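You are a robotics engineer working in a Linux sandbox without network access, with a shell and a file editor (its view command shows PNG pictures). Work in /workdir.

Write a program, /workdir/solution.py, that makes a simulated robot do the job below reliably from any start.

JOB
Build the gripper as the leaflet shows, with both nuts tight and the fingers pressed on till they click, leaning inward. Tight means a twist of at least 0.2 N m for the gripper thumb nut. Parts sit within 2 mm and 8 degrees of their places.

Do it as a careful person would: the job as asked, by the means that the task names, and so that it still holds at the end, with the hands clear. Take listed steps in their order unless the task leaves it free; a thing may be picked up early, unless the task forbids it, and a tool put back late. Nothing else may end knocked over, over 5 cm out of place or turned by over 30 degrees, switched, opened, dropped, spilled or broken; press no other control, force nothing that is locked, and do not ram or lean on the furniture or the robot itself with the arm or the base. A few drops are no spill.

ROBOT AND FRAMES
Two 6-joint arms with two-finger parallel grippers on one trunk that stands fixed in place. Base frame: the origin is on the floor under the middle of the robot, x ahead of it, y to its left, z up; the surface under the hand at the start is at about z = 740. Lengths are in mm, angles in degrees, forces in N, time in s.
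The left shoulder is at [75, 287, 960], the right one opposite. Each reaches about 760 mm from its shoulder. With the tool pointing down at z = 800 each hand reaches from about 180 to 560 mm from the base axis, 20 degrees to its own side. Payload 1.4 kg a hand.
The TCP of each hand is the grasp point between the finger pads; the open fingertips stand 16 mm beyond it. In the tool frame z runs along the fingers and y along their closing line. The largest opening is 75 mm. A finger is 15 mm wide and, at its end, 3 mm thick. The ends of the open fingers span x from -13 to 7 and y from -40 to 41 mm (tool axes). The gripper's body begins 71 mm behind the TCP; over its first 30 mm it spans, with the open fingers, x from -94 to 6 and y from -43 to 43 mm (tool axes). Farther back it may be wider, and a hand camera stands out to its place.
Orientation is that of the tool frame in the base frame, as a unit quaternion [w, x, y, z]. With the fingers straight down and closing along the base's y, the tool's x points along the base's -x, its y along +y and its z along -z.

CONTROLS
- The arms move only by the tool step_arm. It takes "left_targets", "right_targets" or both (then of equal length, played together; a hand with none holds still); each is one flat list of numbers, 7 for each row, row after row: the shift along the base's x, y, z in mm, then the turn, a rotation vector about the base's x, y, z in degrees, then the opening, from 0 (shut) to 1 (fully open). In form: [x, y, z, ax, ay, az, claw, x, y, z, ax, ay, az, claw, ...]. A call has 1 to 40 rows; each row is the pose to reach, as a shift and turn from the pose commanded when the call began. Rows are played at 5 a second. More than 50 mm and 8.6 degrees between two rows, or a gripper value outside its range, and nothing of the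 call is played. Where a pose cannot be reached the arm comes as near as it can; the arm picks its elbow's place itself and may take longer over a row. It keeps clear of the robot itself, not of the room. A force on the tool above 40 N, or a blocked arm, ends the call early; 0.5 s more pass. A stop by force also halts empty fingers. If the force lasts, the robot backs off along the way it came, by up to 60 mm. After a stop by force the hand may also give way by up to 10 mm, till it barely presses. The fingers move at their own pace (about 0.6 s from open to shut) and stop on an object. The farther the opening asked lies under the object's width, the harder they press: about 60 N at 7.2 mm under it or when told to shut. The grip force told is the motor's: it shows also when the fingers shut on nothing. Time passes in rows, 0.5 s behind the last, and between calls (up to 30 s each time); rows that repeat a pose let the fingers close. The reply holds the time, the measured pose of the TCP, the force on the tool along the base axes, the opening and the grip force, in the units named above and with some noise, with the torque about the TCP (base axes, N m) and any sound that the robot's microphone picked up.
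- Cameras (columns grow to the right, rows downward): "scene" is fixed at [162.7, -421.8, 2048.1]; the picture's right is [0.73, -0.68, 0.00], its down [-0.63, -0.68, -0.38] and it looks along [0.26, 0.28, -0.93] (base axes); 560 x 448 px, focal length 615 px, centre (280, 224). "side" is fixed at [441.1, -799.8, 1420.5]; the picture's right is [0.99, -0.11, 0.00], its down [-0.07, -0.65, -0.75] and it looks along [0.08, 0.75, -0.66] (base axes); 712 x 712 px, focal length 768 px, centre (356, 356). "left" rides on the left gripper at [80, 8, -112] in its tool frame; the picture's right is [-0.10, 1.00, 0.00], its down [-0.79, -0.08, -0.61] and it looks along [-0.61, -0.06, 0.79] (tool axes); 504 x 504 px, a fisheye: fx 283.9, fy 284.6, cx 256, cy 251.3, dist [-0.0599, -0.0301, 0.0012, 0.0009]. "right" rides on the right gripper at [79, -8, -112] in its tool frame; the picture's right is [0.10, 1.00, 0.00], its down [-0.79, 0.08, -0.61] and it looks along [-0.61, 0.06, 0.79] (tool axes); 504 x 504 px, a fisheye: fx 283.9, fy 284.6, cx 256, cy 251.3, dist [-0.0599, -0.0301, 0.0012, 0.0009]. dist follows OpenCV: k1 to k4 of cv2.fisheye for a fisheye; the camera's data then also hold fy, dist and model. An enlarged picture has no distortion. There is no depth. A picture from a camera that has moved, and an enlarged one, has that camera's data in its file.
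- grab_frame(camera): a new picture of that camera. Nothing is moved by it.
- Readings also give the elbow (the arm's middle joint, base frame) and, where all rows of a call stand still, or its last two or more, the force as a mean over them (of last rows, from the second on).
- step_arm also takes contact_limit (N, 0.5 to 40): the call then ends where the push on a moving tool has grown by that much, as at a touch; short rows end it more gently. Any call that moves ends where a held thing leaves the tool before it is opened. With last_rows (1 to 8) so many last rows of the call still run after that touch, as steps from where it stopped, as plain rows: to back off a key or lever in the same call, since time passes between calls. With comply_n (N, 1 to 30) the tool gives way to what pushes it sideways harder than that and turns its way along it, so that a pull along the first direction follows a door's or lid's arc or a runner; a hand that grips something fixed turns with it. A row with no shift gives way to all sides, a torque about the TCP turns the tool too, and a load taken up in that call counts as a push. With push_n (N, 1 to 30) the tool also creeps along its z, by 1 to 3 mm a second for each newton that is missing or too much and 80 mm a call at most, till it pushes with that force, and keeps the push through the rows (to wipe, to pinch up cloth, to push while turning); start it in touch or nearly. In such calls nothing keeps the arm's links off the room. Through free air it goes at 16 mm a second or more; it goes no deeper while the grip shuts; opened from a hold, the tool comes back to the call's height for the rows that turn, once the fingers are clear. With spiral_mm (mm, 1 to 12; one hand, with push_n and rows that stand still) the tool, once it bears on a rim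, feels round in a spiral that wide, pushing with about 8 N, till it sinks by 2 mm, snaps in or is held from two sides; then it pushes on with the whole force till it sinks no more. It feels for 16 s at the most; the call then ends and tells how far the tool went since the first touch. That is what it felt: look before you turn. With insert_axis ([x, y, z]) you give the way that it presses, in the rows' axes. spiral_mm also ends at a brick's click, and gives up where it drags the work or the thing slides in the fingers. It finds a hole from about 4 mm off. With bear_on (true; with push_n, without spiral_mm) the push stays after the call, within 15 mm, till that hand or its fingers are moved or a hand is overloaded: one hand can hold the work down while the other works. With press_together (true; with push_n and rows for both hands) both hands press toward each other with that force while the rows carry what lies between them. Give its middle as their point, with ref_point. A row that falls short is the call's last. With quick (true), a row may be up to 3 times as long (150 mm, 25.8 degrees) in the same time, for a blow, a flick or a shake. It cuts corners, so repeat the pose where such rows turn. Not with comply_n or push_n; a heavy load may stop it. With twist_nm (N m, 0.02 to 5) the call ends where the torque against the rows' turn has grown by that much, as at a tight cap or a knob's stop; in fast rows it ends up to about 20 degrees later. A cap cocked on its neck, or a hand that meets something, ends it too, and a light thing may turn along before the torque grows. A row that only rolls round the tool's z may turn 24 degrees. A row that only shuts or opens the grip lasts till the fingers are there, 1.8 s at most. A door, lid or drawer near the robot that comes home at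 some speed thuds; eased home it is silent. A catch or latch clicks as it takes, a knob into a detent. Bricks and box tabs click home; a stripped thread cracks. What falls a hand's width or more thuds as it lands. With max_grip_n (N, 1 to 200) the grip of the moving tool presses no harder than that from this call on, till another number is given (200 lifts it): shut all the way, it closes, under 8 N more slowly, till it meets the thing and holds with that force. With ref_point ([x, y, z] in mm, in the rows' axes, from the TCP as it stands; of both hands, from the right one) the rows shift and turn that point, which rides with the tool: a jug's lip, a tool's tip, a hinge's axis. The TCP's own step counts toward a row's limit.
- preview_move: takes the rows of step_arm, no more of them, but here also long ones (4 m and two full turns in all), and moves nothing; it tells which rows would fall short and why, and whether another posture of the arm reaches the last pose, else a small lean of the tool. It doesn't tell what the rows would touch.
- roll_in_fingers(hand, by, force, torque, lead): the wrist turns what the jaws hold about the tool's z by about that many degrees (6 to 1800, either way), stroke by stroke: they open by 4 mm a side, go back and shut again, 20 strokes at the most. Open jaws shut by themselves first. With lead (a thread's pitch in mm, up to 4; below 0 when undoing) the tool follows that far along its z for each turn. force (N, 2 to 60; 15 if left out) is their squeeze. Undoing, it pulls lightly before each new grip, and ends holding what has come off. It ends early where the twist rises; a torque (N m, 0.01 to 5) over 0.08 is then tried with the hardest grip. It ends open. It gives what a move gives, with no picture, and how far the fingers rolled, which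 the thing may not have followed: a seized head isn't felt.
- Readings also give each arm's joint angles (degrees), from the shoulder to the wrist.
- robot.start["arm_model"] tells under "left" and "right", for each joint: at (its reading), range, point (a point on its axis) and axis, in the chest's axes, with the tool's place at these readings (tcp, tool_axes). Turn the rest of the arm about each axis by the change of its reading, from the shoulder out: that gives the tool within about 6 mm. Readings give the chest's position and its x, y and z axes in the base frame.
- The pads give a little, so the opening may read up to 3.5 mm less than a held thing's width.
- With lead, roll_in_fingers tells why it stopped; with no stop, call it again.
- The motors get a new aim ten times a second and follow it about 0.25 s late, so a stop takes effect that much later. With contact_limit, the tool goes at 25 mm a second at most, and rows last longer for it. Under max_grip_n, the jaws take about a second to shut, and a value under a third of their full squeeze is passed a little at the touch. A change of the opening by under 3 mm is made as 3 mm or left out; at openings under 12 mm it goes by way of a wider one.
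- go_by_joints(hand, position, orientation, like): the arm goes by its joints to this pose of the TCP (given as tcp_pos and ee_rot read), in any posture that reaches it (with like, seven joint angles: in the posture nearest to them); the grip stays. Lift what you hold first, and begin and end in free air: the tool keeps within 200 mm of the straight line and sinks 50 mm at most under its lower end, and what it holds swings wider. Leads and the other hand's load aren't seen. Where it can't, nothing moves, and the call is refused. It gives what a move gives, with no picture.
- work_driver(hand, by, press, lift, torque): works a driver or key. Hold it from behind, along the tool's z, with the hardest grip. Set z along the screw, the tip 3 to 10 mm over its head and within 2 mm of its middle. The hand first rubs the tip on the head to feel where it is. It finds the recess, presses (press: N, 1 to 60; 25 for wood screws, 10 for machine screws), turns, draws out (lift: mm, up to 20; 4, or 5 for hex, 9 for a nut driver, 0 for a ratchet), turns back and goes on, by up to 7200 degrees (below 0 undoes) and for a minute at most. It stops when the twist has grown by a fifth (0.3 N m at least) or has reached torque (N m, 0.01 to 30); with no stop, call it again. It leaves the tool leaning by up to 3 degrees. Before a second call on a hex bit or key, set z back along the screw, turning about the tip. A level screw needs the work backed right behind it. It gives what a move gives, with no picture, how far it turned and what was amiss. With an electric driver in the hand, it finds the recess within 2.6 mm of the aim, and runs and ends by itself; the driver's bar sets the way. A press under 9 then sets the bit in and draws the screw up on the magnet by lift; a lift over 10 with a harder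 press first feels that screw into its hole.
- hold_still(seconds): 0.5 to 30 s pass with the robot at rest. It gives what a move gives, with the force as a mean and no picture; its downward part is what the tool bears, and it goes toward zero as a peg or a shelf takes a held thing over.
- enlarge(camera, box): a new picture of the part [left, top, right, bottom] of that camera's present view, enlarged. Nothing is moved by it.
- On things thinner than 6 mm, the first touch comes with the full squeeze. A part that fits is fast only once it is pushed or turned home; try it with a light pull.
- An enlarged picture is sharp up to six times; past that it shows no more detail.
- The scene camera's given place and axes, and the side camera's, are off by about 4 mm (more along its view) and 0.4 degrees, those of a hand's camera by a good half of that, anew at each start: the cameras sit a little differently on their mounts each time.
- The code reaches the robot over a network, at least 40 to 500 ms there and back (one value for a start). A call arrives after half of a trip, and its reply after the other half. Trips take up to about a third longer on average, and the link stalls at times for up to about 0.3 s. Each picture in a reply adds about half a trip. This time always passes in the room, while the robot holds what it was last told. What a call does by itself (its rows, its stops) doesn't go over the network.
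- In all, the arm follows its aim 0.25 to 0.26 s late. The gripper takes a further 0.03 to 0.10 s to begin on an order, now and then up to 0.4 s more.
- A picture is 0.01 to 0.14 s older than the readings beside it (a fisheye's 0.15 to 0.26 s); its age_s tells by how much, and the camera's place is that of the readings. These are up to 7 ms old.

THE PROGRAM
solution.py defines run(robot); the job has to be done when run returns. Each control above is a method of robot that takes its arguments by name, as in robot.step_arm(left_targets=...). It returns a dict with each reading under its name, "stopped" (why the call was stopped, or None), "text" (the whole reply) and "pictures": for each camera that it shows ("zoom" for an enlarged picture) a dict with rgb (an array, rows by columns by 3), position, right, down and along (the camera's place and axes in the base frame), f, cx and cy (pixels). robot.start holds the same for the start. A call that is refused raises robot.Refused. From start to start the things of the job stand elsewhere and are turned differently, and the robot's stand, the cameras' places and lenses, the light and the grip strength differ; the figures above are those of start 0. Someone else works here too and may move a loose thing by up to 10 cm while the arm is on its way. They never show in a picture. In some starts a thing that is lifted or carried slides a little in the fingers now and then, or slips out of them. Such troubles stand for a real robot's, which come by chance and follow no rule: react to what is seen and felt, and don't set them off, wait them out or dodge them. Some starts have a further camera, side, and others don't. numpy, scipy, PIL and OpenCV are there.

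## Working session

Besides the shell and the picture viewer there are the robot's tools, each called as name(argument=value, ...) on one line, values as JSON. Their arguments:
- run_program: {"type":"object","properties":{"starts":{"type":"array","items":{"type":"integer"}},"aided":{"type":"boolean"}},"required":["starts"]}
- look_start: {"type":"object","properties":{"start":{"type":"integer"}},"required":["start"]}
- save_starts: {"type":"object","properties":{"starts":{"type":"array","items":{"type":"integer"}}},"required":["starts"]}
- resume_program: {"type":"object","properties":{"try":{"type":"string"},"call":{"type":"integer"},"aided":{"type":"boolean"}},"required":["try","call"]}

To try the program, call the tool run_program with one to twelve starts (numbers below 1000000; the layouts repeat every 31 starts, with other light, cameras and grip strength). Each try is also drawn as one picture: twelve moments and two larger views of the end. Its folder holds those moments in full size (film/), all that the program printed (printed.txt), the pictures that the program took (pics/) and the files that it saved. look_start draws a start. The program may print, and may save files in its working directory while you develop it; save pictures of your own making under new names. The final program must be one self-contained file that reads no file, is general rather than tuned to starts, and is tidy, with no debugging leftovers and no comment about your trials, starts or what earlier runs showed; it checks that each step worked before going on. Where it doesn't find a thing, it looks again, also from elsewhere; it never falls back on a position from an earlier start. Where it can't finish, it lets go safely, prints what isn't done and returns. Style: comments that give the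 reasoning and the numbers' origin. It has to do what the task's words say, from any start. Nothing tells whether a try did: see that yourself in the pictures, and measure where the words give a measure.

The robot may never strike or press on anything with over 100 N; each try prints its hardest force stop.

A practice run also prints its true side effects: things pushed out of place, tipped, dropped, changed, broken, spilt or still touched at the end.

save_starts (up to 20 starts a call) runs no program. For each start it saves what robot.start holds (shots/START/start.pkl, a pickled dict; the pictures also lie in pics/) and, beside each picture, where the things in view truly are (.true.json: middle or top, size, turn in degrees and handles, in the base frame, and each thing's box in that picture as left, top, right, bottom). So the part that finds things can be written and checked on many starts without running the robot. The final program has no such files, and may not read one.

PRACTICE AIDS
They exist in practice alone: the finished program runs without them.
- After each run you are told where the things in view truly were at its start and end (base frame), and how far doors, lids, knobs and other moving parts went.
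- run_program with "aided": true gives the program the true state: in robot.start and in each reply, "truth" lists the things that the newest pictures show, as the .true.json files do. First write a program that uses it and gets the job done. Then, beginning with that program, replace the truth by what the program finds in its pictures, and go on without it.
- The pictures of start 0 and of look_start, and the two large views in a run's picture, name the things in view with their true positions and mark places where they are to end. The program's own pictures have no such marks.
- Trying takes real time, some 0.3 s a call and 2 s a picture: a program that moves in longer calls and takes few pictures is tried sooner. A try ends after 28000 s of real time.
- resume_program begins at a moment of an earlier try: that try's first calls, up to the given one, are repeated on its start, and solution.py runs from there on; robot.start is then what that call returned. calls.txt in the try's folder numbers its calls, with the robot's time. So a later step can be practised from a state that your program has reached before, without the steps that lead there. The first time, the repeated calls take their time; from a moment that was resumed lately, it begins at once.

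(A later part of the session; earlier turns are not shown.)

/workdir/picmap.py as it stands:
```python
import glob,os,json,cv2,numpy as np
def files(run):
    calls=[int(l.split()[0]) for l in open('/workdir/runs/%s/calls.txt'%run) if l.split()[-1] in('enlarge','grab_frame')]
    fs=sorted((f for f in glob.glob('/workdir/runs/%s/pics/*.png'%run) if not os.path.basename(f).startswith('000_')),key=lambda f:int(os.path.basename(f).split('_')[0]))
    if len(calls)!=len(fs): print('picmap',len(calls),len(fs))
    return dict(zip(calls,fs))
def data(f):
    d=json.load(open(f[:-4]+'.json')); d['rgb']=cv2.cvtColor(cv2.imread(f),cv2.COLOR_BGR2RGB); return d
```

```bash
cd /workdir && cat src/g_arm.py src/e_kin.py src/d_parts.py
```

```text
from f_belief import *
# ---------------------------------------------------------------------------------------------
# An arm: where its tool truly is, and how to get it to a true pose in spite of soft joints
# ---------------------------------------------------------------------------------------------
class Trouble(Exception):
    """A step went wrong and has to be begun anew."""


class Slipped(Trouble):
    pass


class Stopped(Trouble):
    pass


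def take_picture(robot, camera, box=None):
    if box is None:
        return Picture(robot.grab_frame(camera=camera)["pictures"][camera])
    return Picture(robot.enlarge(camera=camera, box=[float(round(v)) for v in box])["pictures"]["zoom"])


class Onlooker:
    """A camera that is fixed in the room."""

    def __init__(self, robot, name, belief):
        self.robot, self.name, self.lens = robot, name, Picture(robot.start["pictures"][name])
        self.camera = Frame(belief, None, self.lens.told, doubts(4, 4, 8, 0.4, 0.4, 0.4))

    def shoot(self, box=None):
        return take_picture(self.robot, self.name, box)

    def zoom(self, points):
        size = self.lens.size
        pixels = self.lens.project(apply(inv(self.camera.pose), points))
        half = size / 2 * np.clip((np.ptp(pixels, axis=0) / size).max(), 1 / 6, 1)
        middle = np.clip((pixels.min(0) + pixels.max(0)) / 2, half, size - half)
        return self.shoot(np.r_[middle - half, middle + half])

    def tiles(self, points):
        """Pictures that together show these points with some 1.5 pixels to the mm."""
        ahead = apply(inv(self.camera.pose), points)
        pixels = self.lens.project(ahead)
        pixels = pixels[self.lens.shows(pixels, 0)]
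        size = self.lens.size / np.clip(1.5 * np.median(ahead[:, 2]) / self.lens.focal[0], 1, 6)
        first = np.minimum(pixels.min(0), self.lens.size - size)
        last = np.maximum(pixels.max(0) - size, first)
        counts = np.ceil((last - first) / (0.94 * size)).astype(int) + 1
        corners = np.array(list(product(*map(np.linspace, first, last, counts))))
        return [self.shoot(np.r_[corner, corner + size]) for corner in corners
                if np.all((pixels >= corner) & (pixels <= corner + size), 1).any()]


WANDER = 0.04         # degrees: what the model of the flaws leaves unexplained in a joint
PLAY = 0.15           # degrees: the usual backlash to either side
# Friction holds a joint till its aim leads by a good deal more than these degrees, to either side;
# then it jumps by some 0.4 degrees, which for the elbow is 3 mm at the tool.
STICKING = np.array([0.06, 0.65, 0.2, 0.22, 0.1, 0.18])
STRAIGHTEST = 22.0    # the least that the elbow is to read; it is straight at 14 degrees
ROW_MM, ROW_DEGREES = 30.0, 7.0      # well within what a row may take
# The robot keeps its hands off its stand. As preview_move tells, that acts like a block that ends
# at this x and z, and like these balls round the hand: x, y, z in the tool frame, and radius.
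STAND_X, STAND_Z = 174.0, 857.0
PARK_RADIUS = 230.0
JAW_POINT = np.array([PAD_X, 0, JAW_END])
HAND_BALLS = np.array([[-44, 0, -80, 58], [0, 0, 0, 28], [85, 0, -120, 10], [-44, 0, -165, 23]])


class Arm:
    def __init__(self, robot, hand, belief):
        self.robot, self.hand, self.belief = robot, hand, belief
        self.chain = Chain(robot.start, hand)
        self.side = 1 if hand == "left" else -1
        # The flaws, sized from camera views in many postures: each link is off by a millimetre or
        # two, each joint's zero by some degrees, and each joint sags under load and has backlash.
        links = [block_diag(doubts(1.3, 1.3, 1.3), doubts(0.3, 0.3, 0.3) + 3 ** 2 * np.outer(a, a))
                 for a in self.chain.axes]
        self.span = belief.add(block_diag(*links, doubts(1, 1, 1, 0.3, 0.3, 0.3),
                                          doubts(0.01, 0.1, 0.1, 0.4, 0.4, 0.4), doubts(*[PLAY] * 6)))
        self.wander = belief.add(doubts(*[WANDER] * 6))
        self.lens = Picture(robot.start["pictures"][hand])
        self.camera = Frame(belief, self, inv(self.chain.tool) @ self.lens.told, doubts(2.5, 2.5, 4, 0.3, 0.3, 0.3))
        self.is_calibrated, self.is_at_rest = False, True
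        self.q, self.aim = self.chain.at.copy(), self.chain.at.copy()
        self.slack = np.zeros(6)      # where each joint lies in its backlash, from -1 to 1
        self.width = self.opening = min(robot.start[hand + "_width"], MOST_OPENING)
        self.wound = np.zeros(6)      # where each joint's aim lies within STICKING
        self.pressed, self.free, self.deepest = 0.0, self.lead, np.inf
        self.held_width, self.load, self.point = None, 0.0, JAW_POINT
        self.is_adrift = False        # after a stop the robot's aim is known only roughly
        self.shyness = 20.0           # mm kept from the stand: the readings are off by that much
        self.reply, self.heard = robot.start, []
        self.set_park(0.0)

    def set_park(self, aside):
        """It waits over the mat, with the hand so many mm to the outside of its shoulder."""
        turn = rot(Z * self.side * np.degrees(np.arcsin(aside / PARK_RADIUS)))
        self.parked = pose(self.chain.shoulder * [1, 1, 0] + turn @ [PARK_RADIUS, 0, 990], turn @ rot(Y * 180))

    # ----- where the tool truly is

    def torques(self, q):
        """Gravity's torque on each joint in N m, from a rough guess of the links' masses in kg."""
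        links = self.chain.links(q)
        at = [link[:3, 3] / 1000 for link in links]
        masses = [(1, (at[1] + at[2]) / 2, 1.5), (2, (at[2] + at[3]) / 2, 1.0), (3, at[4], 0.5),
                  (4, at[5], 0.4), (5, apply(links[6], [-44, 0, -90]) / 1000, 0.8), (5, at[6], self.load)]
        moments = np.array([sum(kg * (where - at[j]) for last, where, kg in masses if last >= j)
                            for j in range(6)])
        axes = np.array([link[:3, :3] @ axis for link, axis in zip(links, self.chain.axes)])
        return np.sum(np.cross(moments, -9.81 * Z) * axes, 1)

    def links(self, q):
        flaws = self.belief.mean[self.span].reshape(9, 6)
        extra = flaws[7] * self.torques(q) + flaws[8] * self.slack + self.belief.mean[self.wander]
        return self.chain.links(q + extra, flaws[:7])

    @property
    def pose(self):
        return self.links(self.q)[-1]

    def rates(self, at):
        links, back = self.links(self.q), inv(at)
        joints = self.chain.jacobian(links, at)
        out = np.zeros((6, len(self.belief.mean)))
        out[:, self.span] = np.hstack([carried(back @ link) for link in links]
                                      + [joints * self.torques(self.q), joints * self.slack])
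        out[:, self.wander] = joints
        return out

    @property
    def offsets(self):
        """By how many degrees the joints truly stand beyond their readings."""
        return self.chain.inverse(self.pose)[0] - self.q

    def joints_for(self, tool):
        """The readings at which the tool is truly at that pose, or as near as the arm gets."""
        q = self.chain.inverse(tool)[0] - self.offsets
        low, high = (self.chain.limits + [1.5, -1.5]).T
        low[2] = STRAIGHTEST
        q, is_free = np.clip(q, low, high), np.ones(6, bool)
        for _ in range(6):
            links = self.links(q)
            rates = self.chain.jacobian(links, links[-1]) * is_free
            miss = gap(np.eye(4), inv(links[-1]) @ tool)
            wanted = q + np.linalg.solve(rates.T @ rates + 0.001 * np.eye(6), rates.T @ miss)
            q = np.clip(wanted, low, high)
            is_free &= q == wanted
        return q

    def strain(self, tools, offsets=None):
        """A cost for tool poses near the stand or the end of a joint or of the reach; inf beyond."""
        q, bend = self.chain.inverse(tools)
        offsets = self.offsets if offsets is None else offsets
        q, bend = q - offsets, np.minimum(bend, bend - offsets[2])
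        room = np.minimum(q - self.chain.limits[:, 0], self.chain.limits[:, 1] - q).min(-1)
        balls = tools[..., ::2, :3] @ HAND_BALLS[:, :3].T + tools[..., ::2, 3:] - [[STAND_X], [STAND_Z]]
        spare = (np.linalg.norm(np.maximum(balls, 0), axis=-2) - HAND_BALLS[:, 3]).min(-1) - self.shyness
        cost = (np.maximum(34 - bend, 0) + np.maximum(14 - room, 0) + np.maximum(20 - spare, 0)) / 3
        # Folded up tighter than 135 degrees, the hand nears the arm's own base.
        # A hand with its wrist takes up some 105 mm to all sides of its TCP.
        apart = np.linalg.norm(tools[..., :2, 3] - self.other.parked[:2, 3], axis=-1)
        return np.where((bend > 16) & (bend < 135) & (room > 5) & (spare > 0) & (apart > 230), cost, np.inf)

    def take_joints(self, q):
        change = q - self.q
        self.q = q
        self.slack = np.clip(self.slack - change / PLAY, -1, 1)
        kept = np.exp(-np.abs(change) / 6 - norm(change) / 30)
        self.belief.fade(self.wander, kept, doubts(*WANDER * np.sqrt(1 - kept ** 2)))

    def read(self, reply):
        """The joint angles come rounded to 0.1 degree; the TCP's reading makes them finer."""
        self.reply, self.width, self.is_at_rest = reply, reply[self.hand + "_width"], False
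        self.heard += [line for line in reply["text"].splitlines() if line.startswith("heard")]
        w, x, y, z = reply[self.hand + "_ee_rot"]
        told = pose(reply[self.hand + "_tcp_pos"], Rotation.from_quat([x, y, z, w]).as_matrix())
        q = np.array(reply[self.hand + "_joint angles"], float)[JOINTS]
        links = self.chain.links(q)
        weights = 1 / np.array([0.08, 0.08, 0.08, 0.05, 0.05, 0.05])
        rates = self.chain.jacobian(links, links[-1]) * weights[:, None]
        miss = gap(np.eye(4), inv(links[-1]) @ told) * weights
        self.take_joints(q + np.linalg.solve(rates.T @ rates + np.eye(6) / 0.04 ** 2, rates.T @ miss))

    @property
    def force(self):
        return np.array(self.reply[self.hand + "_wrist_force"])

    @property
    def twist(self):
        """The torque on the tool about the upright."""
        return self.reply[self.hand + "_wrist_torque"][2]

    def shoot(self, box=None):
        """The arm creeps on after a move and a picture is up to 0.26 s old, so it first comes to rest."""
        if not self.is_at_rest:
            self.read(self.robot.hold_still(seconds=0.5))
            self.is_at_rest = True
        return take_picture(self.robot, self.hand, box)

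    def zoom(self, points):
        """A picture that is filled by these points of the room. From row 345 down the camera sees
        only its own hand, and near its rim the lens gives no enlargement."""
        size = self.lens.size
        pixels = np.clip(self.lens.project(apply(inv(self.camera.pose), points)), 60, (size[0] - 60, 345))
        half = np.clip(np.ptp(pixels, axis=0).max() / 2 + 14, 42, 190)
        middle = np.clip((pixels.min(0) + pixels.max(0)) / 2, half + 40, size - half - 40)
        return self.shoot(np.r_[middle - half, middle + half])

    # ----- moving

    def play(self, aims, opening=None, pace=1.0, rest=0, **options):
        """Leads the joints' aim through these, in rows as long as pace allows, and rests some rows."""
        if opening is not None:
            self.opening = float(np.clip(opening, 0, MOST_OPENING))
        path = [self.aim]
        for aim in aims:
            start = path[-1]
            tools = [self.chain.forward(start + (aim - start) * s) for s in (0, 0.25, 0.5, 0.75, 1)]
            longest = max(max(norm(g[:3]) / ROW_MM, norm(g[3:]) / ROW_DEGREES)
                          for g in map(gap, tools, tools[1:]))
            count = max(1, int(np.ceil(4 * longest / pace)))
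            path += [start + (aim - start) * (k + 1) / count for k in range(count)]
        path = path[1:] + path[-1:] * rest
        if pace > 1:
            options["quick"] = True
        for first in range(0, len(path), 40):
            rows, origin = path[first:first + 40], self.chain.forward(self.aim)
            for change in np.diff([self.aim, *rows], axis=0):
                self.wound = np.clip(self.wound + change, -STICKING, STICKING)
            targets = [float(v) for q in rows
                       for v in (*gap(origin, self.chain.forward(q)), self.opening / MOST_OPENING)]
            self.read(self.robot.step_arm(**{self.hand + "_targets": targets}, **options))
            is_short = "out of reach" in self.reply["text"]
            self.aim = rows[-1]
            if self.reply["stopped"] or is_short:
                self.aim, self.wound, self.is_adrift = self.q.copy(), np.zeros(6), True
            self.pressed, self.free, self.deepest = 0.0, self.lead, np.inf
            # The pads give by up to 3.5 mm.
            if self.held_width and self.width < max(self.held_width - 5, self.held_width / 4):
                raise Slipped("it slipped out of the fingers")
            if self.reply["stopped"]:
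                raise Stopped(f"the {self.hand} arm was stopped: {self.reply['stopped']}")
            if is_short:
                self.shyness += 10
                raise Trouble(f"the {self.hand} arm doesn't reach there")

    def renew_aim(self):
        """go_by_joints takes a pose of the room, so after it the robot's aim is known again."""
        aim = self.aim if self.load else self.q
        tool = self.chain.forward(aim)
        x, y, z, w = Rotation.from_matrix(tool[:3, :3]).as_quat().tolist()
        try:
            self.read(self.robot.go_by_joints(hand=self.hand, position=tool[:3, 3].tolist(),
                                              orientation=[w, x, y, z], like=np.insert(aim, 2, 0).tolist()))
        except self.robot.Refused:
            return
        self.aim, self.is_adrift = aim, bool(self.reply["stopped"])

    def follow(self, tools, **options):
        """Moves the aim as the tool would have to move, which keeps the lead that the joints'
        friction takes up."""
        self.play([self.aim + self.joints_for(tool) - self.q for tool in tools], **options)

    def glide(self, tool, **options):
        """To a true pose along a straight line."""
        start = self.pose
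        way = gap(start, tool)
        count = int(np.ceil(max(norm(way[:3]) / 12, norm(way[3:]) / 5, 1)))
        self.follow([moved(start, way * (k + 1) / count) for k in range(count)], **options)

    @property
    def pitch_axis(self):
        return self.links(self.q)[1][:3, :3] @ self.chain.axes[1]

    def miss(self, tool, way=Z):
        """What is left to a pose, at the jaws' ends or the held thing's foot: how far down against
        that way, and the rest. Turns under 0.3 degrees are let be: the wrist sticks that much."""
        miss = gap(self.pose @ pose(self.point), tool @ pose(self.point))
        left = -miss[2] / way[2]
        return left, np.r_[miss[:3] + left * way, miss[3:] - np.clip(miss[3:], -0.3, 0.3)]

    @property
    def height(self):
        return apply(self.chain.forward(self.q), self.point)[2]

    def nudge(self, tool, down, way=Z, give=0.0, gain=0.6):
        """One short step of the aim: so far down, and aside toward that pose. The elbow has the
        roughest jumps, so it gets to its last angle early and then rests, for which the tool's
        pitch may give by so many degrees.

        Force readings drown in the joints' friction, so a touch is told by the aim running ahead:
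        pressed counts by how many mm (0.3 to 1.3 N each) since the tool last went down freely."""
        left, aside = self.miss(tool, way)
        links, axis = self.links(self.q), np.r_[way, 0, 0, 0]
        to_joints = np.linalg.inv(self.chain.jacobian(links, pose(apply(links[-1], self.point))))
        step = to_joints @ (aside * np.repeat([gain, min(gain, 0.4)], 3) - down * axis)
        if give:
            pitching = to_joints[:, 3:] @ self.pitch_axis
            whole = to_joints[2] @ (aside - left * axis)
            spared = abs(pitching[2]) * give * (0.4 if left > 8 else 1)
            elbow = (whole - np.clip(whole, -spared, spared)) * np.clip(abs(down) / max(left - 8, 1), 0.4, 0.9)
            elbow = np.clip(elbow, np.clip(STRAIGHTEST + 2 - self.q[2], -2.5, 0), 2.5)
            step += pitching * np.clip((elbow - step[2]) / pitching[2], -3, 3)
        pressed, free, deepest = self.pressed, self.free, min(self.deepest, self.height)
        # A joint that is to turn back first has to be led across its sticking.
        self.play([self.aim + step + (np.abs(step) > 0.03) * (np.sign(step) * STICKING - self.wound)])
        pressed += down - 2 * max(deepest - self.height, 0)
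        if pressed > 0:
            self.pressed, self.free, self.deepest = pressed, free, min(deepest, self.height)

    @property
    def gain(self):
        """A tool that bears on something doesn't follow sideways, and would jump once it is freed."""
        return 0.6 * np.clip(1.5 - self.pressed / 6, 0, 1)

    def approach(self, tool, height, within, way=Z, give=1.0):
        """Down through free air to that height over a pose, steering by the readings. It keeps
        higher while it is off."""
        idle = 0
        for _ in range(30):
            left, aside = self.miss(tool, way)
            left, turn = left - height, np.cross(aside[3:], self.pitch_axis)
            off = max(norm(aside[:3]), 0.7 * norm(turn))
            if left < 1.0 and off < within + 0.3 * max(idle - 2, 0):
                return
            if self.pressed > 18 or idle > 10:
                break
            down = np.clip(min(0.6 * left + 0.6, left - 0.5 * (off - within)), 0, 8 if self.pressed < 6 else 2.5)
            # A joint that sticks needs more and more.
            self.nudge(tool, down, way, give, max(self.gain, 0.3) + 0.15 * min(idle, 3))
            idle += left < 1.0
        self.ease()
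        raise Trouble(f"something is in the {self.hand} hand's way")

    def lower(self, tool, patience, step=1.5, play=0.0, way=Z, give=1.0):
        """Goes down to a pose in short steps, or till the tool is pressed on something by patience
        mm, and tells if it is. It doesn't steer against misses smaller than play."""
        while self.pressed < patience:
            left, aside = self.miss(tool, way)
            if left < 0.5:
                return False
            gain = self.gain * max(0.0, 1 - play / max(norm(aside[:3]), 1e-9))
            self.nudge(tool, min(step, max(1.5, 0.5 * left)), way, give, gain)
        return True

    def wiggle(self):
        """Rubs a tool that bears on something to and fro in all directions, wider and wider, so that
        it may find an opening. Friction takes up much of each stroke. Tells how far it sank."""
        tool, height = self.pose, self.height
        ends = [rot(Z * 205 * k) @ X * reach for k, reach in enumerate((0, *np.linspace(3, 10, 9), 0))]
        shifts = np.vstack([np.linspace(a, b, 5)[1:] for a, b in zip(ends, ends[1:])])
        twists = 1.5 * np.sin(np.linspace(0, 6 * np.pi, len(shifts)))
        self.follow([shifted(turned(tool, Z * twist, tool[:3, 3]), shift) for shift, twist in zip(shifts, twists)])
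        return height - self.height

    def back_off(self, tool, height):
        """Up till it is that high over a pose."""
        for _ in range(4):
            left = self.miss(tool)[0]
            if left < height:
                self.nudge(shifted(tool, Z * (height + 2)), left - height - 2, give=1)

    def ease(self):
        """Takes back the push that has built up."""
        if self.pressed:
            self.relax(self.free)

    @property
    def lead(self):
        return self.aim - self.q, self.wound

    def relax(self, lead):
        """Gives the joints' aim a lead over their readings that it had before."""
        self.play([self.q + lead[0]])
        self.wound, self.free = lead[1], lead

    def open(self, opening):
        self.held_width, self.load, self.point = None, 0.0, JAW_POINT
        self.play([self.aim], opening, rest=1, max_grip_n=200)

    def shut(self, force):
        self.play([self.aim], 0, rest=2, max_grip_n=force)

    def settle(self):
        """Unwinds the joints, so that a jolt doesn't make one jump."""
        self.play([self.aim - 1.5 * self.wound])
from d_parts import *
# ---------------------------------------------------------------------------------------------
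# The arm's kinematics as its motors read it, from robot.start["arm_model"]
# ---------------------------------------------------------------------------------------------
JOINTS = [0, 1, 3, 4, 5, 6]      # the third of the seven listed joints is fixed


class Chain:
    """Base yaw, three parallel pitch joints, a wrist swing and a roll."""

    def __init__(self, start, hand):
        model = start["arm_model"][hand]
        chest = np.array(start["chest position"], float).round()
        self.at = np.array(model["at"], float)[JOINTS]
        self.limits = np.array(model["range"], float)[JOINTS]
        self.points = np.array(model["point"], float)[JOINTS] + chest
        self.axes = unit(np.array(model["axis"], float)[JOINTS])
        turn = Rotation.from_matrix(np.array(model["tool_axes"]).T).as_matrix()
        self.tool = pose(model["tcp"] + chest, turn)
        self.shoulder = np.r_[self.points[0, :2], self.points[1, 2]]
        self.wrist = self.points[5] + self.axes[5] * (self.axes[5] @ (self.points[4] - self.points[5]))

    def links(self, q, flaws=np.zeros((7, 6))):
        """The poses of the six links (on their joints, with the base's axes at the start) and of
        the tool. flaws displaces each of them."""
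        motion, out = np.eye(4), []
        for j in range(6):
            turn = rot(flaws[j, 3:]) @ rot(self.axes[j] * (q[j] - self.at[j]))
            out.append(motion @ pose(self.points[j] + flaws[j, :3]))
            motion = out[-1] @ pose(-turn @ self.points[j], turn)
        return out + [motion @ self.tool @ displaced(flaws[6])]

    def forward(self, q):
        return self.links(q)[-1]

    def jacobian(self, links, at):
        """How the frame at moves, in its own axes, for each degree of a joint."""
        back = inv(at)
        return np.stack([carried(back @ link)[:, 3:] @ axis
                         for link, axis in zip(links, self.axes)], 1)

    def inverse(self, tools):
        """For one tool pose or many: the joint angles, with the elbow up, and how far the elbow
        is bent (0 where the pose is out of reach)."""
        up, pitch, swing, roll = self.axes[[0, 1, 4, 5]]
        motion = tools @ inv(self.tool)
        wrist = motion[..., :3, :3] @ self.wrist + motion[..., :3, 3] - self.shoulder
        ahead = np.cross(pitch, Z)
        heading = np.arctan2(wrist[..., 1], wrist[..., 0])
        ahead_now = np.stack([np.cos(heading), np.sin(heading), 0 * heading], -1)
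        roll_now = motion[..., :3, :3] @ roll
        aside = np.sum(roll_now * np.cross(Z, ahead_now), -1)
        swung = (np.arcsin(np.clip(aside, -1, 1)) - np.arcsin(roll @ pitch)) \
            * np.sign(np.cross(swing, roll) @ pitch)

        # In the arm's plane, points are complex numbers and a pitch is a factor of length 1.
        def in_plane(v, ahead=ahead):
            return np.sum(v * ahead, -1) - 1j * v[..., 2]

        upper, elbow, lower = (in_plane(p - self.shoulder) for p in self.points[1:4])
        pitched = in_plane(roll_now, ahead_now) / in_plane(roll)
        pitched = pitched / np.maximum(np.abs(pitched), 1e-9)
        span = in_plane(wrist, ahead_now) - pitched * in_plane(self.wrist - self.points[3]) - upper
        a, b = elbow - upper, lower - elbow
        bend = np.arccos(np.clip((np.abs(span) ** 2 - abs(a) ** 2 - abs(b) ** 2)
                                 / (2 * abs(a * b)), -1, 1))
        at_elbow = bend - np.angle(b / a)
        at_shoulder = np.angle(span / (a + b * np.exp(1j * at_elbow)))
        swing_now = pitched * in_plane(swing)
        swing_now = swing_now.real[..., None] * ahead_now - swing_now.imag[..., None] * Z
        rolled = motion[..., :3, :3] @ swing
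        changes = [(heading - np.arctan2(ahead[1], ahead[0])) * up[2], at_shoulder, at_elbow,
                   np.angle(pitched) - at_shoulder - at_elbow, swung,
                   np.arctan2(np.sum(np.cross(swing_now, rolled) * roll_now, -1),
                              np.sum(swing_now * rolled, -1))]
        middle = self.limits.mean(1)
        return wrap(self.at + np.degrees(np.stack(changes, -1)) - middle) + middle, np.degrees(bend)


from c_view import *
# ---------------------------------------------------------------------------------------------
# The kit. Sizes in mm, measured by fitting these shapes to enlarged pictures of the parts.
# Each frame has z up as the part is built in, with its origin in the part's underside.
# ---------------------------------------------------------------------------------------------
STUD_X = 66.0
TOOTH_PITCH = np.pi * 1.5      # module 1.5: the pinion has 16 teeth and is 27 mm across


def plate(height, holes):
    """The guide frame and the cover share the body's outline and its two stud holes."""
    for_studs = [cylinder(x, 0, 8.8, 0, height) for x in (-STUD_X, STUD_X)]
    return Shape([box(-76, 76, -29, 29, 0, height, 4, 0.3)], holes + for_studs, pitch=3)


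def slider():
    """Its origin lies under the post; the rack runs toward -x."""
    teeth = [Prism([[x - 1.7, 13.87], [x - 0.5, 10.5], [x + 0.5, 10.5], [x + 1.7, 13.87]], 0, 10)
             for x in -9.55 - TOOTH_PITCH * np.arange(9)]
    return Shape([box(-7, 7, -8, 13.87, 0, 10), box(-51, 7, 13.87, 22, 0, 10),
                  box(-6.6, 6.6, -7, 7, 10, 17.8, 0.8, 0.8),
                  box(-5.4, 5.4, -6, 6, 17.8, 30.8, 1, 1)] + teeth, pitch=1.5)


def pinion():
    tooth = [[9.6, -1.55], [13.4, -0.52], [13.4, 0.52], [9.6, 1.55]]
    teeth = [Prism(tooth, 0, 10, frame=level(0, 0, 0, 22.5 * k)) for k in range(16)]
    return Shape([cylinder(0, 0, 20.25, 0, 10)] + teeth, [cylinder(0, 0, 6.3, 0, 10)], pitch=2.5)


def finger():
    """Its origin lies under the socket; it leans toward -x."""
    on_edge = pose(turn=np.c_[X, Z, -Y])
    bend = [[-9, 20], [9, 20], [-2, 36], [-14, 36], [-14, 30]]
    return Shape([box(-9, 9, -10, 10, 0, 20, 0.4, 0.3), Prism(bend, -10, 10, 0, 0.3, on_edge),
                  box(-11, -5, -7, 7, 36, 57, 1, 1)], [box(-5.8, 5.8, -6.4, 6.4, 0, 14)],
                 [box(-9, 9, -10, 10, 14.1, 14.11)], pitch=1.5)


def tip():
    """Its wide faces are ribbed, and on its narrow ones a groove runs under its top."""
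    lines = [box(-6.55, 6.55, -8, 8, z, z + 3) for z in (4.7, 10.7, 16.7)] + [box(-5, 5, -10.5, 10.5, 22.1, 22.2)]
    return Shape([box(-6.55, 6.55, -10.5, 10.5, 0, 26, 1.6, 1.6)], [box(-3.3, 3.3, -7.3, 7.3, 0, 22)],
                 lines, seam_scale=1.7, pitch=1.5)


SHAPES = {
    "body": Shape([box(-76, 76, -29, 29, 8, 40, 4, 0.3), cylinder(0, 0, 83.8, 0.3, 7.3, 0.8)]
                  + [cylinder(x, 0, *sizes) for x in (-STUD_X, STUD_X)
                     for sizes in ((7.85, 40, 87.3), (5.9, 88.1, 88.3))],
                  [box(-30.4, 10.4, -10.4, 10.4, 16, 40)], pitch=3),
    "servo": Shape([box(-20, 20, -10, 10, 0, 35.7, 1, 1), cylinder(10, 0, 5.8, 35.7, 52, 1.5)],
                   seams=[box(-20.1, 20.1, -10.1, 10.1, 12.3, 24.2, 1)]),
    "spacer": Shape([cylinder(0, 0, 16, 0, 12, 0.5)], [cylinder(0, 0, 8.8, 0, 12)]),
    "frame": plate(16.5, [box(-41, 41, -22.4, 22.4, 6, 16.5), cylinder(0, 0, 9, 0, 6)]),
    "pinion": pinion(),
    "slider": slider(),
    "cover": plate(5.8, [box(x, x + 29.6, -7.5, 7.5, 0, 5.8) for x in (-41.6, 12)]),
    "nut": Shape([cylinder(0, 0, 25.3, 4, 14), cylinder(0, 0, 14, 0, 4)],
                 [cylinder(0, 0, 9.6, 9, 14)]),
    "finger": finger(),
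    "tip": tip(),
    "tray": Shape([box(-120, 120, -125, 125, 0, 12, 10, 1)],
                  [box(-117, 117, -122, 122, 4, 12, 8)], pitch=6),
}

# The robot's hand in its tool frame, measured the same way.
MOST_OPENING = 75.0
JAW_END = 16.0       # the jaws end this far beyond the TCP
PAD_X = -1.0         # the middle of their ends


def jaw(side, sections, **options):
    """Sections are (z, back x, front x, thickness); the pad lies in y = 0."""
    rings = [[[x, side * y, z] for x in (back, front) for y in (0, thick)]
             for z, back, front, thick in sections]
    return Shape([Solid(a + b) for a, b in zip(rings, rings[1:])], **options)


def jaw_stress(points):
    """Only the short edge at its end tells how far out a jaw is; the pad's front edge hardly shows."""
    x, y, z = points.T
    return np.where(x < 5.3, 1, np.where(z > JAW_END - 0.1, 8, np.abs(y) > 0.1))


JAW_SECTIONS = [(JAW_END, -5.9, 5.4, 2.85), (-11.2, -29.1, 5.55, 7.55), (-50, -51.7, 6.2, 23.1)]
JAWS = {side: jaw(side, JAW_SECTIONS) for side in (-1, 1)}
JAW_OUTLINES = {side: jaw(side, JAW_SECTIONS, pitch=1, stress=jaw_stress) for side in (-1, 1)}
JAW_ROOTS = {side: jaw(side, [(-44, -48, 7, 21), (-58, -94, 7, 25), (-71, -94, 7, 25)], pitch=12)
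             for side in (-1, 1)}
PALM = Shape([box(-94, 8, -50, 50, -105, -62), box(-94, -10, -34, 34, -200, -105)], pitch=12)
CAMERA_ARM = Shape([box(70, 104, -24, 24, -137, -102), box(-10, 70, -12, 12, -138, -112)], pitch=12)


def hand_shapes(tool, opening):
    """The hand as a list of (shape, pose)."""
    jaws = [(shapes[side], tool @ pose(Y * side * opening / 2))
            for shapes in (JAWS, JAW_ROOTS) for side in (-1, 1)]
    return jaws + [(PALM, tool), (CAMERA_ARM, tool)]
```

```bash
cd /workdir && cat > v3.py <<'E'
import sys,picmap,cv2,numpy as np
run=sys.argv[1]; f=picmap.files(run)
ims=[]
for c in sys.argv[2:]:
    p=f[int(c)] if c.isdigit() else 'runs/%s/film/%s'%(run,c)
    im=cv2.imread(p); im=cv2.resize(im,(int(500*im.shape[1]/im.shape[0]),500)); cv2.putText(im,c,(5,20),0,.7,(0,255,255),2); ims.append(im)
cv2.imwrite('tmp/v3.png',np.hstack(ims))
E
python v3.py 044_start6201 723 729 10_995s.png; cat dev.py | head -80; cat sol_dev_full.py; cat rs.py
```

```text
"""Development harness: logging, overlays, checkpoints."""
import sys, os, time, pickle, traceback
os.environ.setdefault('OMP_NUM_THREADS','1'); os.environ.setdefault('OPENBLAS_NUM_THREADS','1')
sys.path.insert(0,'/workdir/src'); sys.path.insert(0,'/workdir')
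import importlib, glob
MODS=[importlib.import_module(os.path.basename(f)[:-3]) for f in sorted(glob.glob('/workdir/src/[a-z]_*.py'))]
globals().update({k:v for k,v in vars(MODS[-1]).items() if not k.startswith('__')})
import truth as TR
cv2.setNumThreads(1)
np.set_printoptions(precision=2,suppress=True,linewidth=200)
STATE={'calls':0,'t0':time.time(),'pic':0,'time':0,'truth':None,'log':None}
def fmt(w):
    if isinstance(w,(float,np.floating)): return '%.2f'%w
    if isinstance(w,np.ndarray): return '['+' '.join('%.2f'%v for v in w.ravel())+']'
    return str(w)
def note(*words):
    if STATE['log'] is None: STATE['log']=open('log.txt','a')
    STATE['log'].write('%d t%.0f r%.0f '%(STATE['calls'],STATE['time'],time.time()-STATE['t0'])+' '.join(map(fmt,words))+'\n'); STATE['log'].flush()
for m in MODS: m.note=note
class Proxy:
    def __init__(s,robot): s.__dict__['robot']=robot; s.__dict__['start']=robot.start; s.__dict__['Refused']=robot.Refused
    def __getattr__(s,name):
        f=getattr(s.robot,name)
        def call(**k):
            if STATE['calls']>=STATE.get('cap',3000): raise RuntimeError('call cap')
            r=f(**k); STATE['calls']+=1; STATE['time']=r.get('time_s',STATE['time'])
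            if r.get('truth'): STATE['truth']=r['truth']
            if name in('step_arm','hold_still'):
                for line in r['text'].split('\n'):
                    if not line.startswith(("stops so far","left_","right_","chest",'time_s','stopped','left joints allow','right joints allow')) and line.strip(): note('  TEXT',line[:260])
            if r.get('stopped'): note('  STOP',r['stopped'])
            return r
        return call
def overlay(picture,where,parts,screens,name,label=''):
    im=cv2.cvtColor(picture.rgb,cv2.COLOR_RGB2BGR).copy(); e=Edges(picture,where,parts,screens)
    if len(e):
        px,_=e.project(where); sure=e.match(where,1.3)[2]
        for p,s in zip(px,sure): cv2.circle(im,tuple(int(round(v*4)) for v in p),4,(0,255,0) if s>0.3 else (255,0,255),-1,cv2.LINE_AA,2)
    cv2.putText(im,label,(4,im.shape[0]-8),0,0.6,(0,255,255),2)
    os.makedirs('ov',exist_ok=True); cv2.imwrite('ov/%s.jpg'%name,im)
_measure=Scene.measure
def measure(self,camera,pictures,thing,company=(),stray=None,*a,**k):
    before=inv(camera.pose)@thing.pose@pose(thing.shape.middle); t=time.process_time()
    fit=_measure(self,camera,pictures,thing,company,stray,*a,**k)
    after=inv(camera.pose)@thing.pose@pose(thing.shape.middle); STATE['pic']+=1; seems=self.relation(camera,thing)[0]
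    R=camera.pose[:3,:3]; g=gap(before,after); g=np.r_[R@g[:3],R@g[3:]]
    rates=self.relation(camera,thing)[1]; Rt=thing.pose[:3,:3]; sd=np.sqrt(np.diag(Rt@rates[:3]@self.belief.cov@rates[:3].T@Rt.T))
    note('  m%d'%STATE['pic'],thing.name,'+%d'%len(company),'held' if isinstance(thing.parent,Arm) else '', 'q %.2f n %d'%(fit.quality,fit.count)+('' if fit else ' NONE'),'d',g,'sd',sd,'sw %.1f%%'%(100*self.belief.mean[thing.swell][0]),'cpu %.1f'%(time.process_time()-t))
    to=inv(camera.pose); parts=[(t.shape,inv(after)@to@t.pose) for t in (thing,*company)]
    screens=[(t.shape,to@t.pose) for t in self.things if t is not thing and t not in company]
    if isinstance(camera.parent,Arm): screens+=[(s,to@p) for s,p in hand_shapes(camera.parent.pose,camera.parent.width)[:-1]]
    overlay(pictures[0],seems,parts,[(sh,seems@inv(after)@p) for sh,p in screens],'%04d'%STATE['pic'],'%d %s %s'%(STATE['pic'],thing.name,'%.2f'%fit.quality if fit else 'NONE'))
    return fit
Scene.measure=measure
_play=Arm.play
def play(self,*a,**k):
    p_before=self.pressed; p0=self.pose; aim0=self.chain.forward(self.aim)
    try: return _play(self,*a,**k)
    finally:
        with open('joints.txt','a') as f: f.write('%d %d %.2f '%(STATE['calls'],self.side,STATE['time'])+' '.join('%.3f'%v for v in (*self.q,*self.aim,*self.reply[self.hand+'_wrist_force'],*self.reply[self.hand+'_wrist_torque']))+'\n')
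        if STATE.get('verbose',True):
            p=self.pose; note('    ',self.hand[0],'at',p[:3,3],'moved',gap(p0,p),'aim+',gap(aim0,self.chain.forward(self.aim))[:3],'lead',gap(self.chain.forward(self.q),self.chain.forward(self.aim))[:3],'p %.1f'%p_before,'w %.1f'%self.width,'F',np.array(self.reply[self.hand+'_wrist_force']),'T',np.array(self.reply[self.hand+'_wrist_torque']))
Arm.play=play
class Pick(pickle.Pickler):
    def persistent_id(s,o):
        if isinstance(o,Proxy): return 'robot'
        if isinstance(o,Kind): return 'kind:'+o.name
        if isinstance(o,Shape):
            for n,sh in SHAPES.items():
                if sh is o: return 'shape:'+n
def checkpoint(obj,label=''):
    os.makedirs('ck',exist_ok=True)
    with open('ck/%05d.pkl'%STATE['calls'],'wb') as f: Pick(f).dump((obj,{k:STATE[k] for k in('calls','pic','time')}))
    note('CHECKPOINT',STATE['calls'],label)
def restore(robot,run,call):
    class Un(pickle.Unpickler):
        def persistent_load(s,p):
            return robot if p=='robot' else KINDS[p[5:]] if p.startswith('kind:') else SHAPES[p[6:]]
    obj,st=Un(open('/workdir/runs/%s/ck/%05d.pkl'%(run,call),'rb')).load(); STATE.update(st)
    if isinstance(obj,Scene):
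import sys; sys.path.insert(0,'/workdir')
from dev import *
@guarded
def run(robot):
    work(Scene(robot))
"""offline: replay survey_body on stored pictures.  rs.py RUN ck call..."""
import sys
from dev import *
import picmap, dev
def joints(run):
    J={}
    for l in open('/workdir/runs/%s/joints.txt'%run):
        v=l.split(); J[int(v[0])]=(int(v[1]),np.array(list(map(float,v[3:9]))))
    return J
def widths(run):
    import re
    W={}
    for l in open('/workdir/runs/%s/log.txt'%run):
        m=re.search(r'^(\d+) .* ([lr]) at .* w (\S+) F',l)
        if m: W[int(m[1])]=float(m[3])
    return W
def at_call(sc,run,call,J,F,W):
    c=max(k for k in J if k<call); side,q=J[c]; arm=sc.arms[side<0]; arm.take_joints(q); arm.width=W[c]
    pic=Picture(picmap.data(F[call])); arm.zoom=lambda pts: pic
    return arm
if __name__=='__main__':
    run=sys.argv[1]; J=joints(run); F=picmap.files(run); W=widths(run)
    sc=restore(None,run,int(sys.argv[2]))
    os.makedirs('/workdir/tmp',exist_ok=True); os.chdir('/workdir/tmp'); STATE['log']=sys.stdout
    for a in sys.argv[3:]:
        if a.startswith('put'):
            seat=[s for s in sc.seats.values() if s.part is None][0]; th=sc.children(seat.arm)[0]; seat.part=th; seat.arm.held_width=None
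            th.hand_over(sc.body,seat.pose,np.zeros((6,6)),SEATED); continue
        STATE['calls']=int(a); arm=at_call(sc,run,int(a),J,F,W); t=time.time()
        try: survey_body(sc,arm)
        except Trouble as e: print('TROUBLE',e); break
        print(time.time()-t,[(p.name,round(p.local[0,3],1)) for p in movers(sc)])
```

View /workdir/tmp/v3.png

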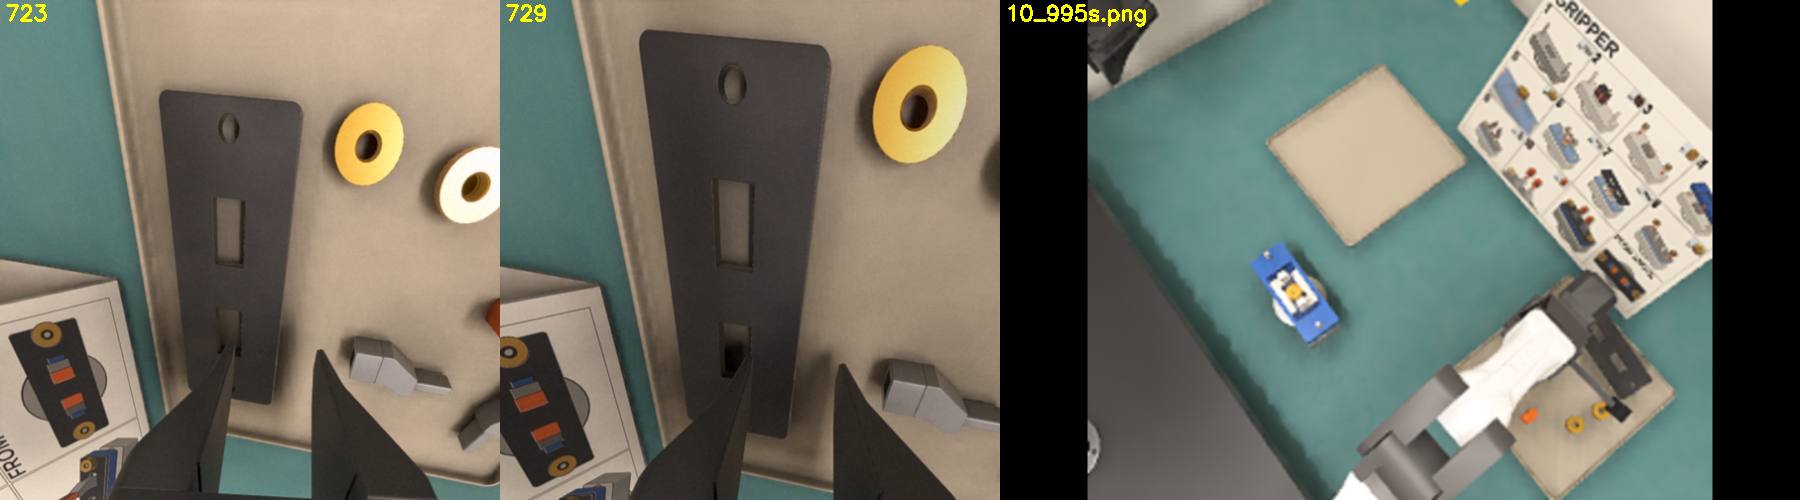

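```bash
cd /workdir && sed -n 80,140p dev.py; cat src/i_scene.py; cat lg.sh lz.sh tl.sh ov.sh
```

```text
    if isinstance(obj,Scene):
        for t in obj.kit+obj.trays: t.__dict__.setdefault('is_doubted',False)
        for a in obj.arms: a.__dict__.setdefault('is_at_rest',False)
        for t in obj.seats.values(): t.__dict__.setdefault('is_done',t.part is not None)
    return obj
def layout_of(robot):
    """Which of the saved layouts this start is (by the arms' start poses)."""
    best=[]
    for t in robot.start['truth']:
        if t['name']=='gripper body': c=np.array(t['centre'])
    for s in range(31):
        b=[t for t in TR.all_truth(s) if t['name']=='gripper body'][0]; best.append(norm(np.array(b['centre'])-c)+abs(wrap(b['yaw']-[t for t in robot.start['truth'] if t['name']=='gripper body'][0]['yaw'])))
    return int(np.argmin(best))
def true_gap(thing):
    """Nearest true thing of that name against the belief."""
    best=None
    for t in STATE['truth'] or []:
        if TR.NAMES.get(t['name'])==thing.name:
            d=norm(np.array(t['centre'])-apply(thing.pose,thing.shape.middle))
            if best is None or d<best[0]: best=(d,t)
    if best: note('  TRUTH',thing.name,best[1]['centre'],'yaw',best[1]['yaw'],'tilt',best[1]['tilt'],'z',best[1]['foot_top_z'],'belief',apply(thing.pose,thing.shape.middle),'yaw',yaw_of(thing.pose),'tilt',angle_between(thing.pose[:3,2],Z))
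def mark(scene,label): checkpoint(scene,label)
for m in MODS: m.mark=mark
def aided_scene(robot):
    sc=Scene(robot); s=layout_of(robot); note('layout',s)
    TR.fill(sc,TR.all_truth(s),0.6,1.0); return sc
def named(sc,name,parent=False): return [t for t in sc.things if t.name==name and (parent is False or t.parent is parent)]
def guarded(f):
    def run(robot):
        try: f(Proxy(robot))
        except Exception as e:
            note('EXC',traceback.format_exc()); print(repr(e)[:200])
        note('END'); print('calls',STATE['calls'],'real %.0f'%(time.time()-STATE['t0']),'cpu %.0f'%time.process_time())
    return run
from h_grasp import *
# ---------------------------------------------------------------------------------------------
# The things on the table, and how they are measured with a camera
# ---------------------------------------------------------------------------------------------
KIT = {"body": 1, "servo": 1, "spacer": 2, "frame": 1, "pinion": 1, "slider": 2, "cover": 1, "nut": 2,
       "finger": 2, "tip": 2}
TRAY_FLOOR = 4.0
RIM = Shape([box(-120, 120, -125, 125, 0, 12)], [box(-116, 116, -121, 121, -1, 13)], pitch=4)
# In the right tray the cover lies on two rails, 8 mm over the floor.
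RAILS_Y, RAILS_HIGH = 72.0, 8.0
RAILS = Shape([box(x - 3, x + 3, RAILS_Y - 27, RAILS_Y + 27, 4, 4 + RAILS_HIGH) for x in (-50, 50)], pitch=4)
# Room kept free round the leaflet, which leans back 30 degrees behind the trays, and the robot's stand.
KEEP_OUT = [(Shape([Solid([[x, y, z] for x, z in ((688, 740), (900, 740), (900, 1105))
                           for y in (-600, 600)])], pitch=60), np.eye(4)),
            (Shape([box(-100, STAND_X, -600, 600, 700, STAND_Z)], pitch=60), np.eye(4))]
WALL = Shape([box(0, 900, 0, 50, 0, 600)], pitch=60)


class NotSeen(Trouble):
    pass


class Thing(Frame):
    """A part or a tray. Its parent is None (it lies loose), an arm, or the body it is built into."""

    def __init__(self, belief, name):
        super().__init__(belief, None, np.eye(4), np.eye(6))
        self.name, self.shape, self.kind = name, SHAPES[name], KINDS.get(name)
        self.is_lost, self.is_doubted = True, False
        # Blur and shading shift its outline by some 0.2 mm, alike in picture after picture. So it
        # looks nearer or farther than it is by a share, which is an unknown too.
        self.swell_doubt = doubts(0.2 / self.shape.half.mean())
        self.swell = belief.add(self.swell_doubt)

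    def hand_over(self, *arguments):
        super().hand_over(*arguments)
        self.is_doubted = False
        self.belief.fade(self.swell, 0.6, (1 - 0.6 ** 2) * self.swell_doubt)

    def sliding(self, mm, degrees):
        """The doubt of a thing that lies flat: it may be shifted and turned, but not tipped."""
        is_spinning = self.kind and self.kind.is_round and self.name != "pinion"
        axes = carried(pose(turn=self.pose[:3, :3].T))
        doubt = axes @ doubts(mm, mm, 0.05, 0.05, 0.05, degrees) @ axes.T
        return doubt * np.outer(*[[1, 1, 1, 1, 1, 0.001 if is_spinning else 1]] * 2) + 1e-6 * np.eye(6)

    def lay(self, place, mm, degrees):
        self.put(None, place, np.eye(6))
        self.put(None, place, self.sliding(mm, degrees))
        self.is_lost = False

    def lose(self):
        self.put(None, self.pose, np.eye(6))
        self.is_lost = True

    def distrust(self):
        """A loose thing is to be looked for anew; one that is built in gets a second chance."""
        if self.parent is None or self.is_doubted:
            self.lose()
        self.is_doubted = True


class Scene:
    def __init__(self, robot):
        self.robot, self.belief = robot, Belief()
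        self.arms = [Arm(robot, hand, self.belief) for hand in ("left", "right")]
        self.arms[0].other, self.arms[1].other = self.arms[::-1]
        self.onlookers = [Onlooker(robot, name, self.belief)
                          for name in ("scene", "side") if name in robot.start["pictures"]]
        self.trays = [Thing(self.belief, "tray") for _ in range(2)]
        # The y halfway between the trays, as they stand at first. Till it is seen, the wall is
        # taken to be near.
        self.middle = -100.0
        self.kit = [Thing(self.belief, name) for name, count in KIT.items() for _ in range(count)]
        self.body, self.seats = self.kit[0], {}

    @property
    def things(self):
        """The parts whose places are known."""
        return [thing for thing in self.kit if not thing.is_lost]

    @property
    def lost(self):
        return [thing for thing in self.kit if thing.is_lost]

    def children(self, parent):
        return [thing for thing in self.things if thing.parent is parent]

    def shapes_of(self, thing, place):
        """A thing and what is built into it as a list of (shape, pose), were it at that place."""
        return [(thing.shape, place)] + [(t.shape, place @ t.local) for t in self.children(thing)]

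    @property
    def fixtures(self):
        """A wall stands 600 mm to the left of the trays' middle."""
        return KEEP_OUT + [(WALL, level(0, self.middle + 585, MAT_Z))]

    def floor(self, point, name=None):
        """The height of what a loose thing lies on there."""
        if name == "cover" and norm(apply(inv(self.trays[1].pose), point)[:2] - [0, RAILS_Y]) < 30:
            return MAT_Z + TRAY_FLOOR + RAILS_HIGH
        for tray in self.trays:
            if np.all(np.abs(apply(inv(tray.pose), point)[:2]) < tray.shape.half[:2]):
                return MAT_Z + TRAY_FLOOR
        return MAT_Z

    def obstacles(self, *but):
        things = [thing for thing in self.kit if not thing.is_lost or thing is self.body]
        return ([(thing.shape, thing.pose) for thing in things if thing not in but]
                + [(RIM, tray.pose) for tray in self.trays] + [(RAILS, self.trays[1].pose)] + self.fixtures)

    def relation(self, camera, thing):
        """The pose in which the thing's middle seems to lie in the camera's frame, and its rates."""
        at = thing.pose @ pose(thing.shape.middle)
        where, rates = inv(camera.pose) @ at, thing.rates(at) - camera.rates(at)
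        rates[:3, thing.swell] = (where[:3, 3] @ where[:3, :3])[:, None]
        return shifted(where, where[:3, 3] * self.belief.mean[thing.swell]), rates

    def screens(self, camera, *but):
        """All that may hide some things from a camera. Squeezed pads give, so the jaws then stand
        wider apart than they read."""
        arm = camera.parent
        return ([(thing.shape, thing.pose) for thing in self.things if thing not in but]
                + (hand_shapes(arm.pose, arm.width + 3 * bool(arm.held_width))[:-1] if arm else []))

    def measure(self, camera, pictures, thing, company=(), stray=None, least=0.3, loose=0.0):
        """Fits a thing, with others that keep their places to it within loose mm, and learns from
        that. stray is the doubt of a jump that it may have made. The fit is false if it is poor."""
        where, rates = self.relation(camera, thing)
        to_middle = inv(thing.pose @ pose(thing.shape.middle))
        parts = [(t.shape, to_middle @ t.pose) for t in (thing, *company)]
        screens = [(shape, where @ to_middle @ place) for shape, place in self.screens(camera, thing, *company)]
        # The shapes are true to about 0.12 mm, which a small thing turns into much doubt about its
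        # distance and its angles.
        error = 0.12 + loose
        size = max(norm(apply(place, shape.middle)) + shape.radius for shape, place in parts)
        view = unit(inv(where)[:3, 3])
        noise = block_diag(error ** 2 * (np.eye(3) + np.outer(view, view) * (norm(where[:3, 3]) / size / 2) ** 2),
                           np.degrees(error / size) ** 2 * np.eye(3))
        doubt = rates @ self.belief.cov @ rates.T + noise
        fit = locate(pictures, where, parts, screens, doubt, np.zeros(3))
        jumped = False
        if stray is not None:
            wider = doubt + rates[:, thing.span] @ stray @ rates[:, thing.span].T
            other = locate(pictures, where, parts, screens, wider, np.zeros(3))
            jumped = other.quality > fit.quality + 0.03 + 3 / max(other.count, 1)
            fit = other if jumped else fit
        fit.is_accepted = fit.quality >= least and fit.count >= 12
        if fit:
            if jumped:
                thing.blur(stray)
            self.belief.learn(lambda: self.relation(camera, thing), noise, fit)
        return fit

    def calibrate_mount(self, arm):
        """Finds how the hand's camera sits, from the ends of the open jaws in its pictures."""
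        ends = Frame(self.belief, arm, pose(JAW_POINT), 1e-9 * np.eye(6))
        ends.shape, ends.swell = Shape([box(-1, 1, -1, 1, -1, 1)]), self.belief.add(doubts(0.001))
        jaws = [(shape, pose(Y * side * arm.width / 2 - JAW_POINT)) for side, shape in JAW_OUTLINES.items()]
        pictures = [arm.zoom(apply(arm.pose, [[0, side * arm.width / 2, z] for z in (0, 20)])) for side in (-1, 1)]
        where, rates = self.relation(arm.camera, ends)
        noise = doubts(0.1, 0.1, 0.15, 0.3, 0.3, 0.3)
        doubt = rates @ self.belief.cov @ rates.T + noise
        # One jaw alone tells little of the distance, so the search begins at several.
        fits = [locate(pictures, shifted(where, mm * unit(where[:3, 3])), jaws, [], doubt, np.zeros(3))
                for mm in (-8, -4, 0, 4, 8)]
        fit = max(fits, key=lambda fit: fit.quality)
        note("MOUNT", arm.hand, [round(f.quality, 2) for f in fits], gap(np.eye(4), inv(where) @ fit.where))
        arm.is_calibrated = fit.quality > 0.62
        if arm.is_calibrated:
            self.belief.learn(lambda: self.relation(arm.camera, ends), noise, fit)


def note(*words):
    pass
#!/bin/bash
# usage: lg.sh run [from_call to_call] ; without moves
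grep -v '^[0-9]* t[0-9]* r[0-9]*      [lr] at' runs/$1/log.txt | awk -v a=${2:-0} -v b=${3:-999999} '($1>=a && $1<=b) || $1 !~ /^[0-9]+$/' | grep -v "stops so far" | sed 's/ cpu [0-9.]*//; s/  */ /g'
#!/bin/bash
# compact moves: call, position, lead, force
./lv.sh "$@" | sed -E 's/ moved \[[^]]*\]//; s/ sd \[.*//; s/ [lr] at//' | cut -c1-130
#!/bin/bash
# usage: tl.sh run... ; insertion history
for r in "$@"; do echo == $r; python - runs/$r/log.txt <<'P'
import sys,re
out=''
for l in open(sys.argv[1]):
    w=l.split()
    if len(w)<5: continue
    v=[float(x) for x in re.findall(r'-?\d+\.\d+',l)]
    if w[3]=='touched':
        if not out: out='%s %s'%(w[0],w[4])
        out+=' (%.1f %.1f %.1f)'%tuple(v[:3])
    elif w[3]=='wiggled': out+=' W%.1f'%v[0]
    elif w[3]=='BUILT': print(out,'=>',w[5][0],'[%.1f %.1f %.1f | %.1f]'%(*v[:3],v[5]),'click'*(w[-1]=='True')); out=''
    elif w[3]=='TROUBLE': print(out,'TROUBLE',w[0],' '.join(w[4:14])); out=''
    elif w[3]=='CENTRE' or w[3:5]==['NUT','END']: print(out,' '.join(w[3:])[:150]); out=''
P
done
#!/bin/bash
# usage: ov.sh run cols scale n1 n2 ...
r=$1; c=$2; s=$3; shift 3; f=""; for n in "$@"; do f="$f runs/$r/ov/$(printf %04d $n).jpg"; done
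python - $c $s $f <<'P'
import sys,cv2; sys.path.insert(0,'/workdir')
from mont import montage
ims=[cv2.resize(cv2.imread(f),(600,600),interpolation=cv2.INTER_AREA) for f in sys.argv[3:]]
montage(ims,int(sys.argv[1]),'/workdir/pics/m.png',float(sys.argv[2]))
P
```

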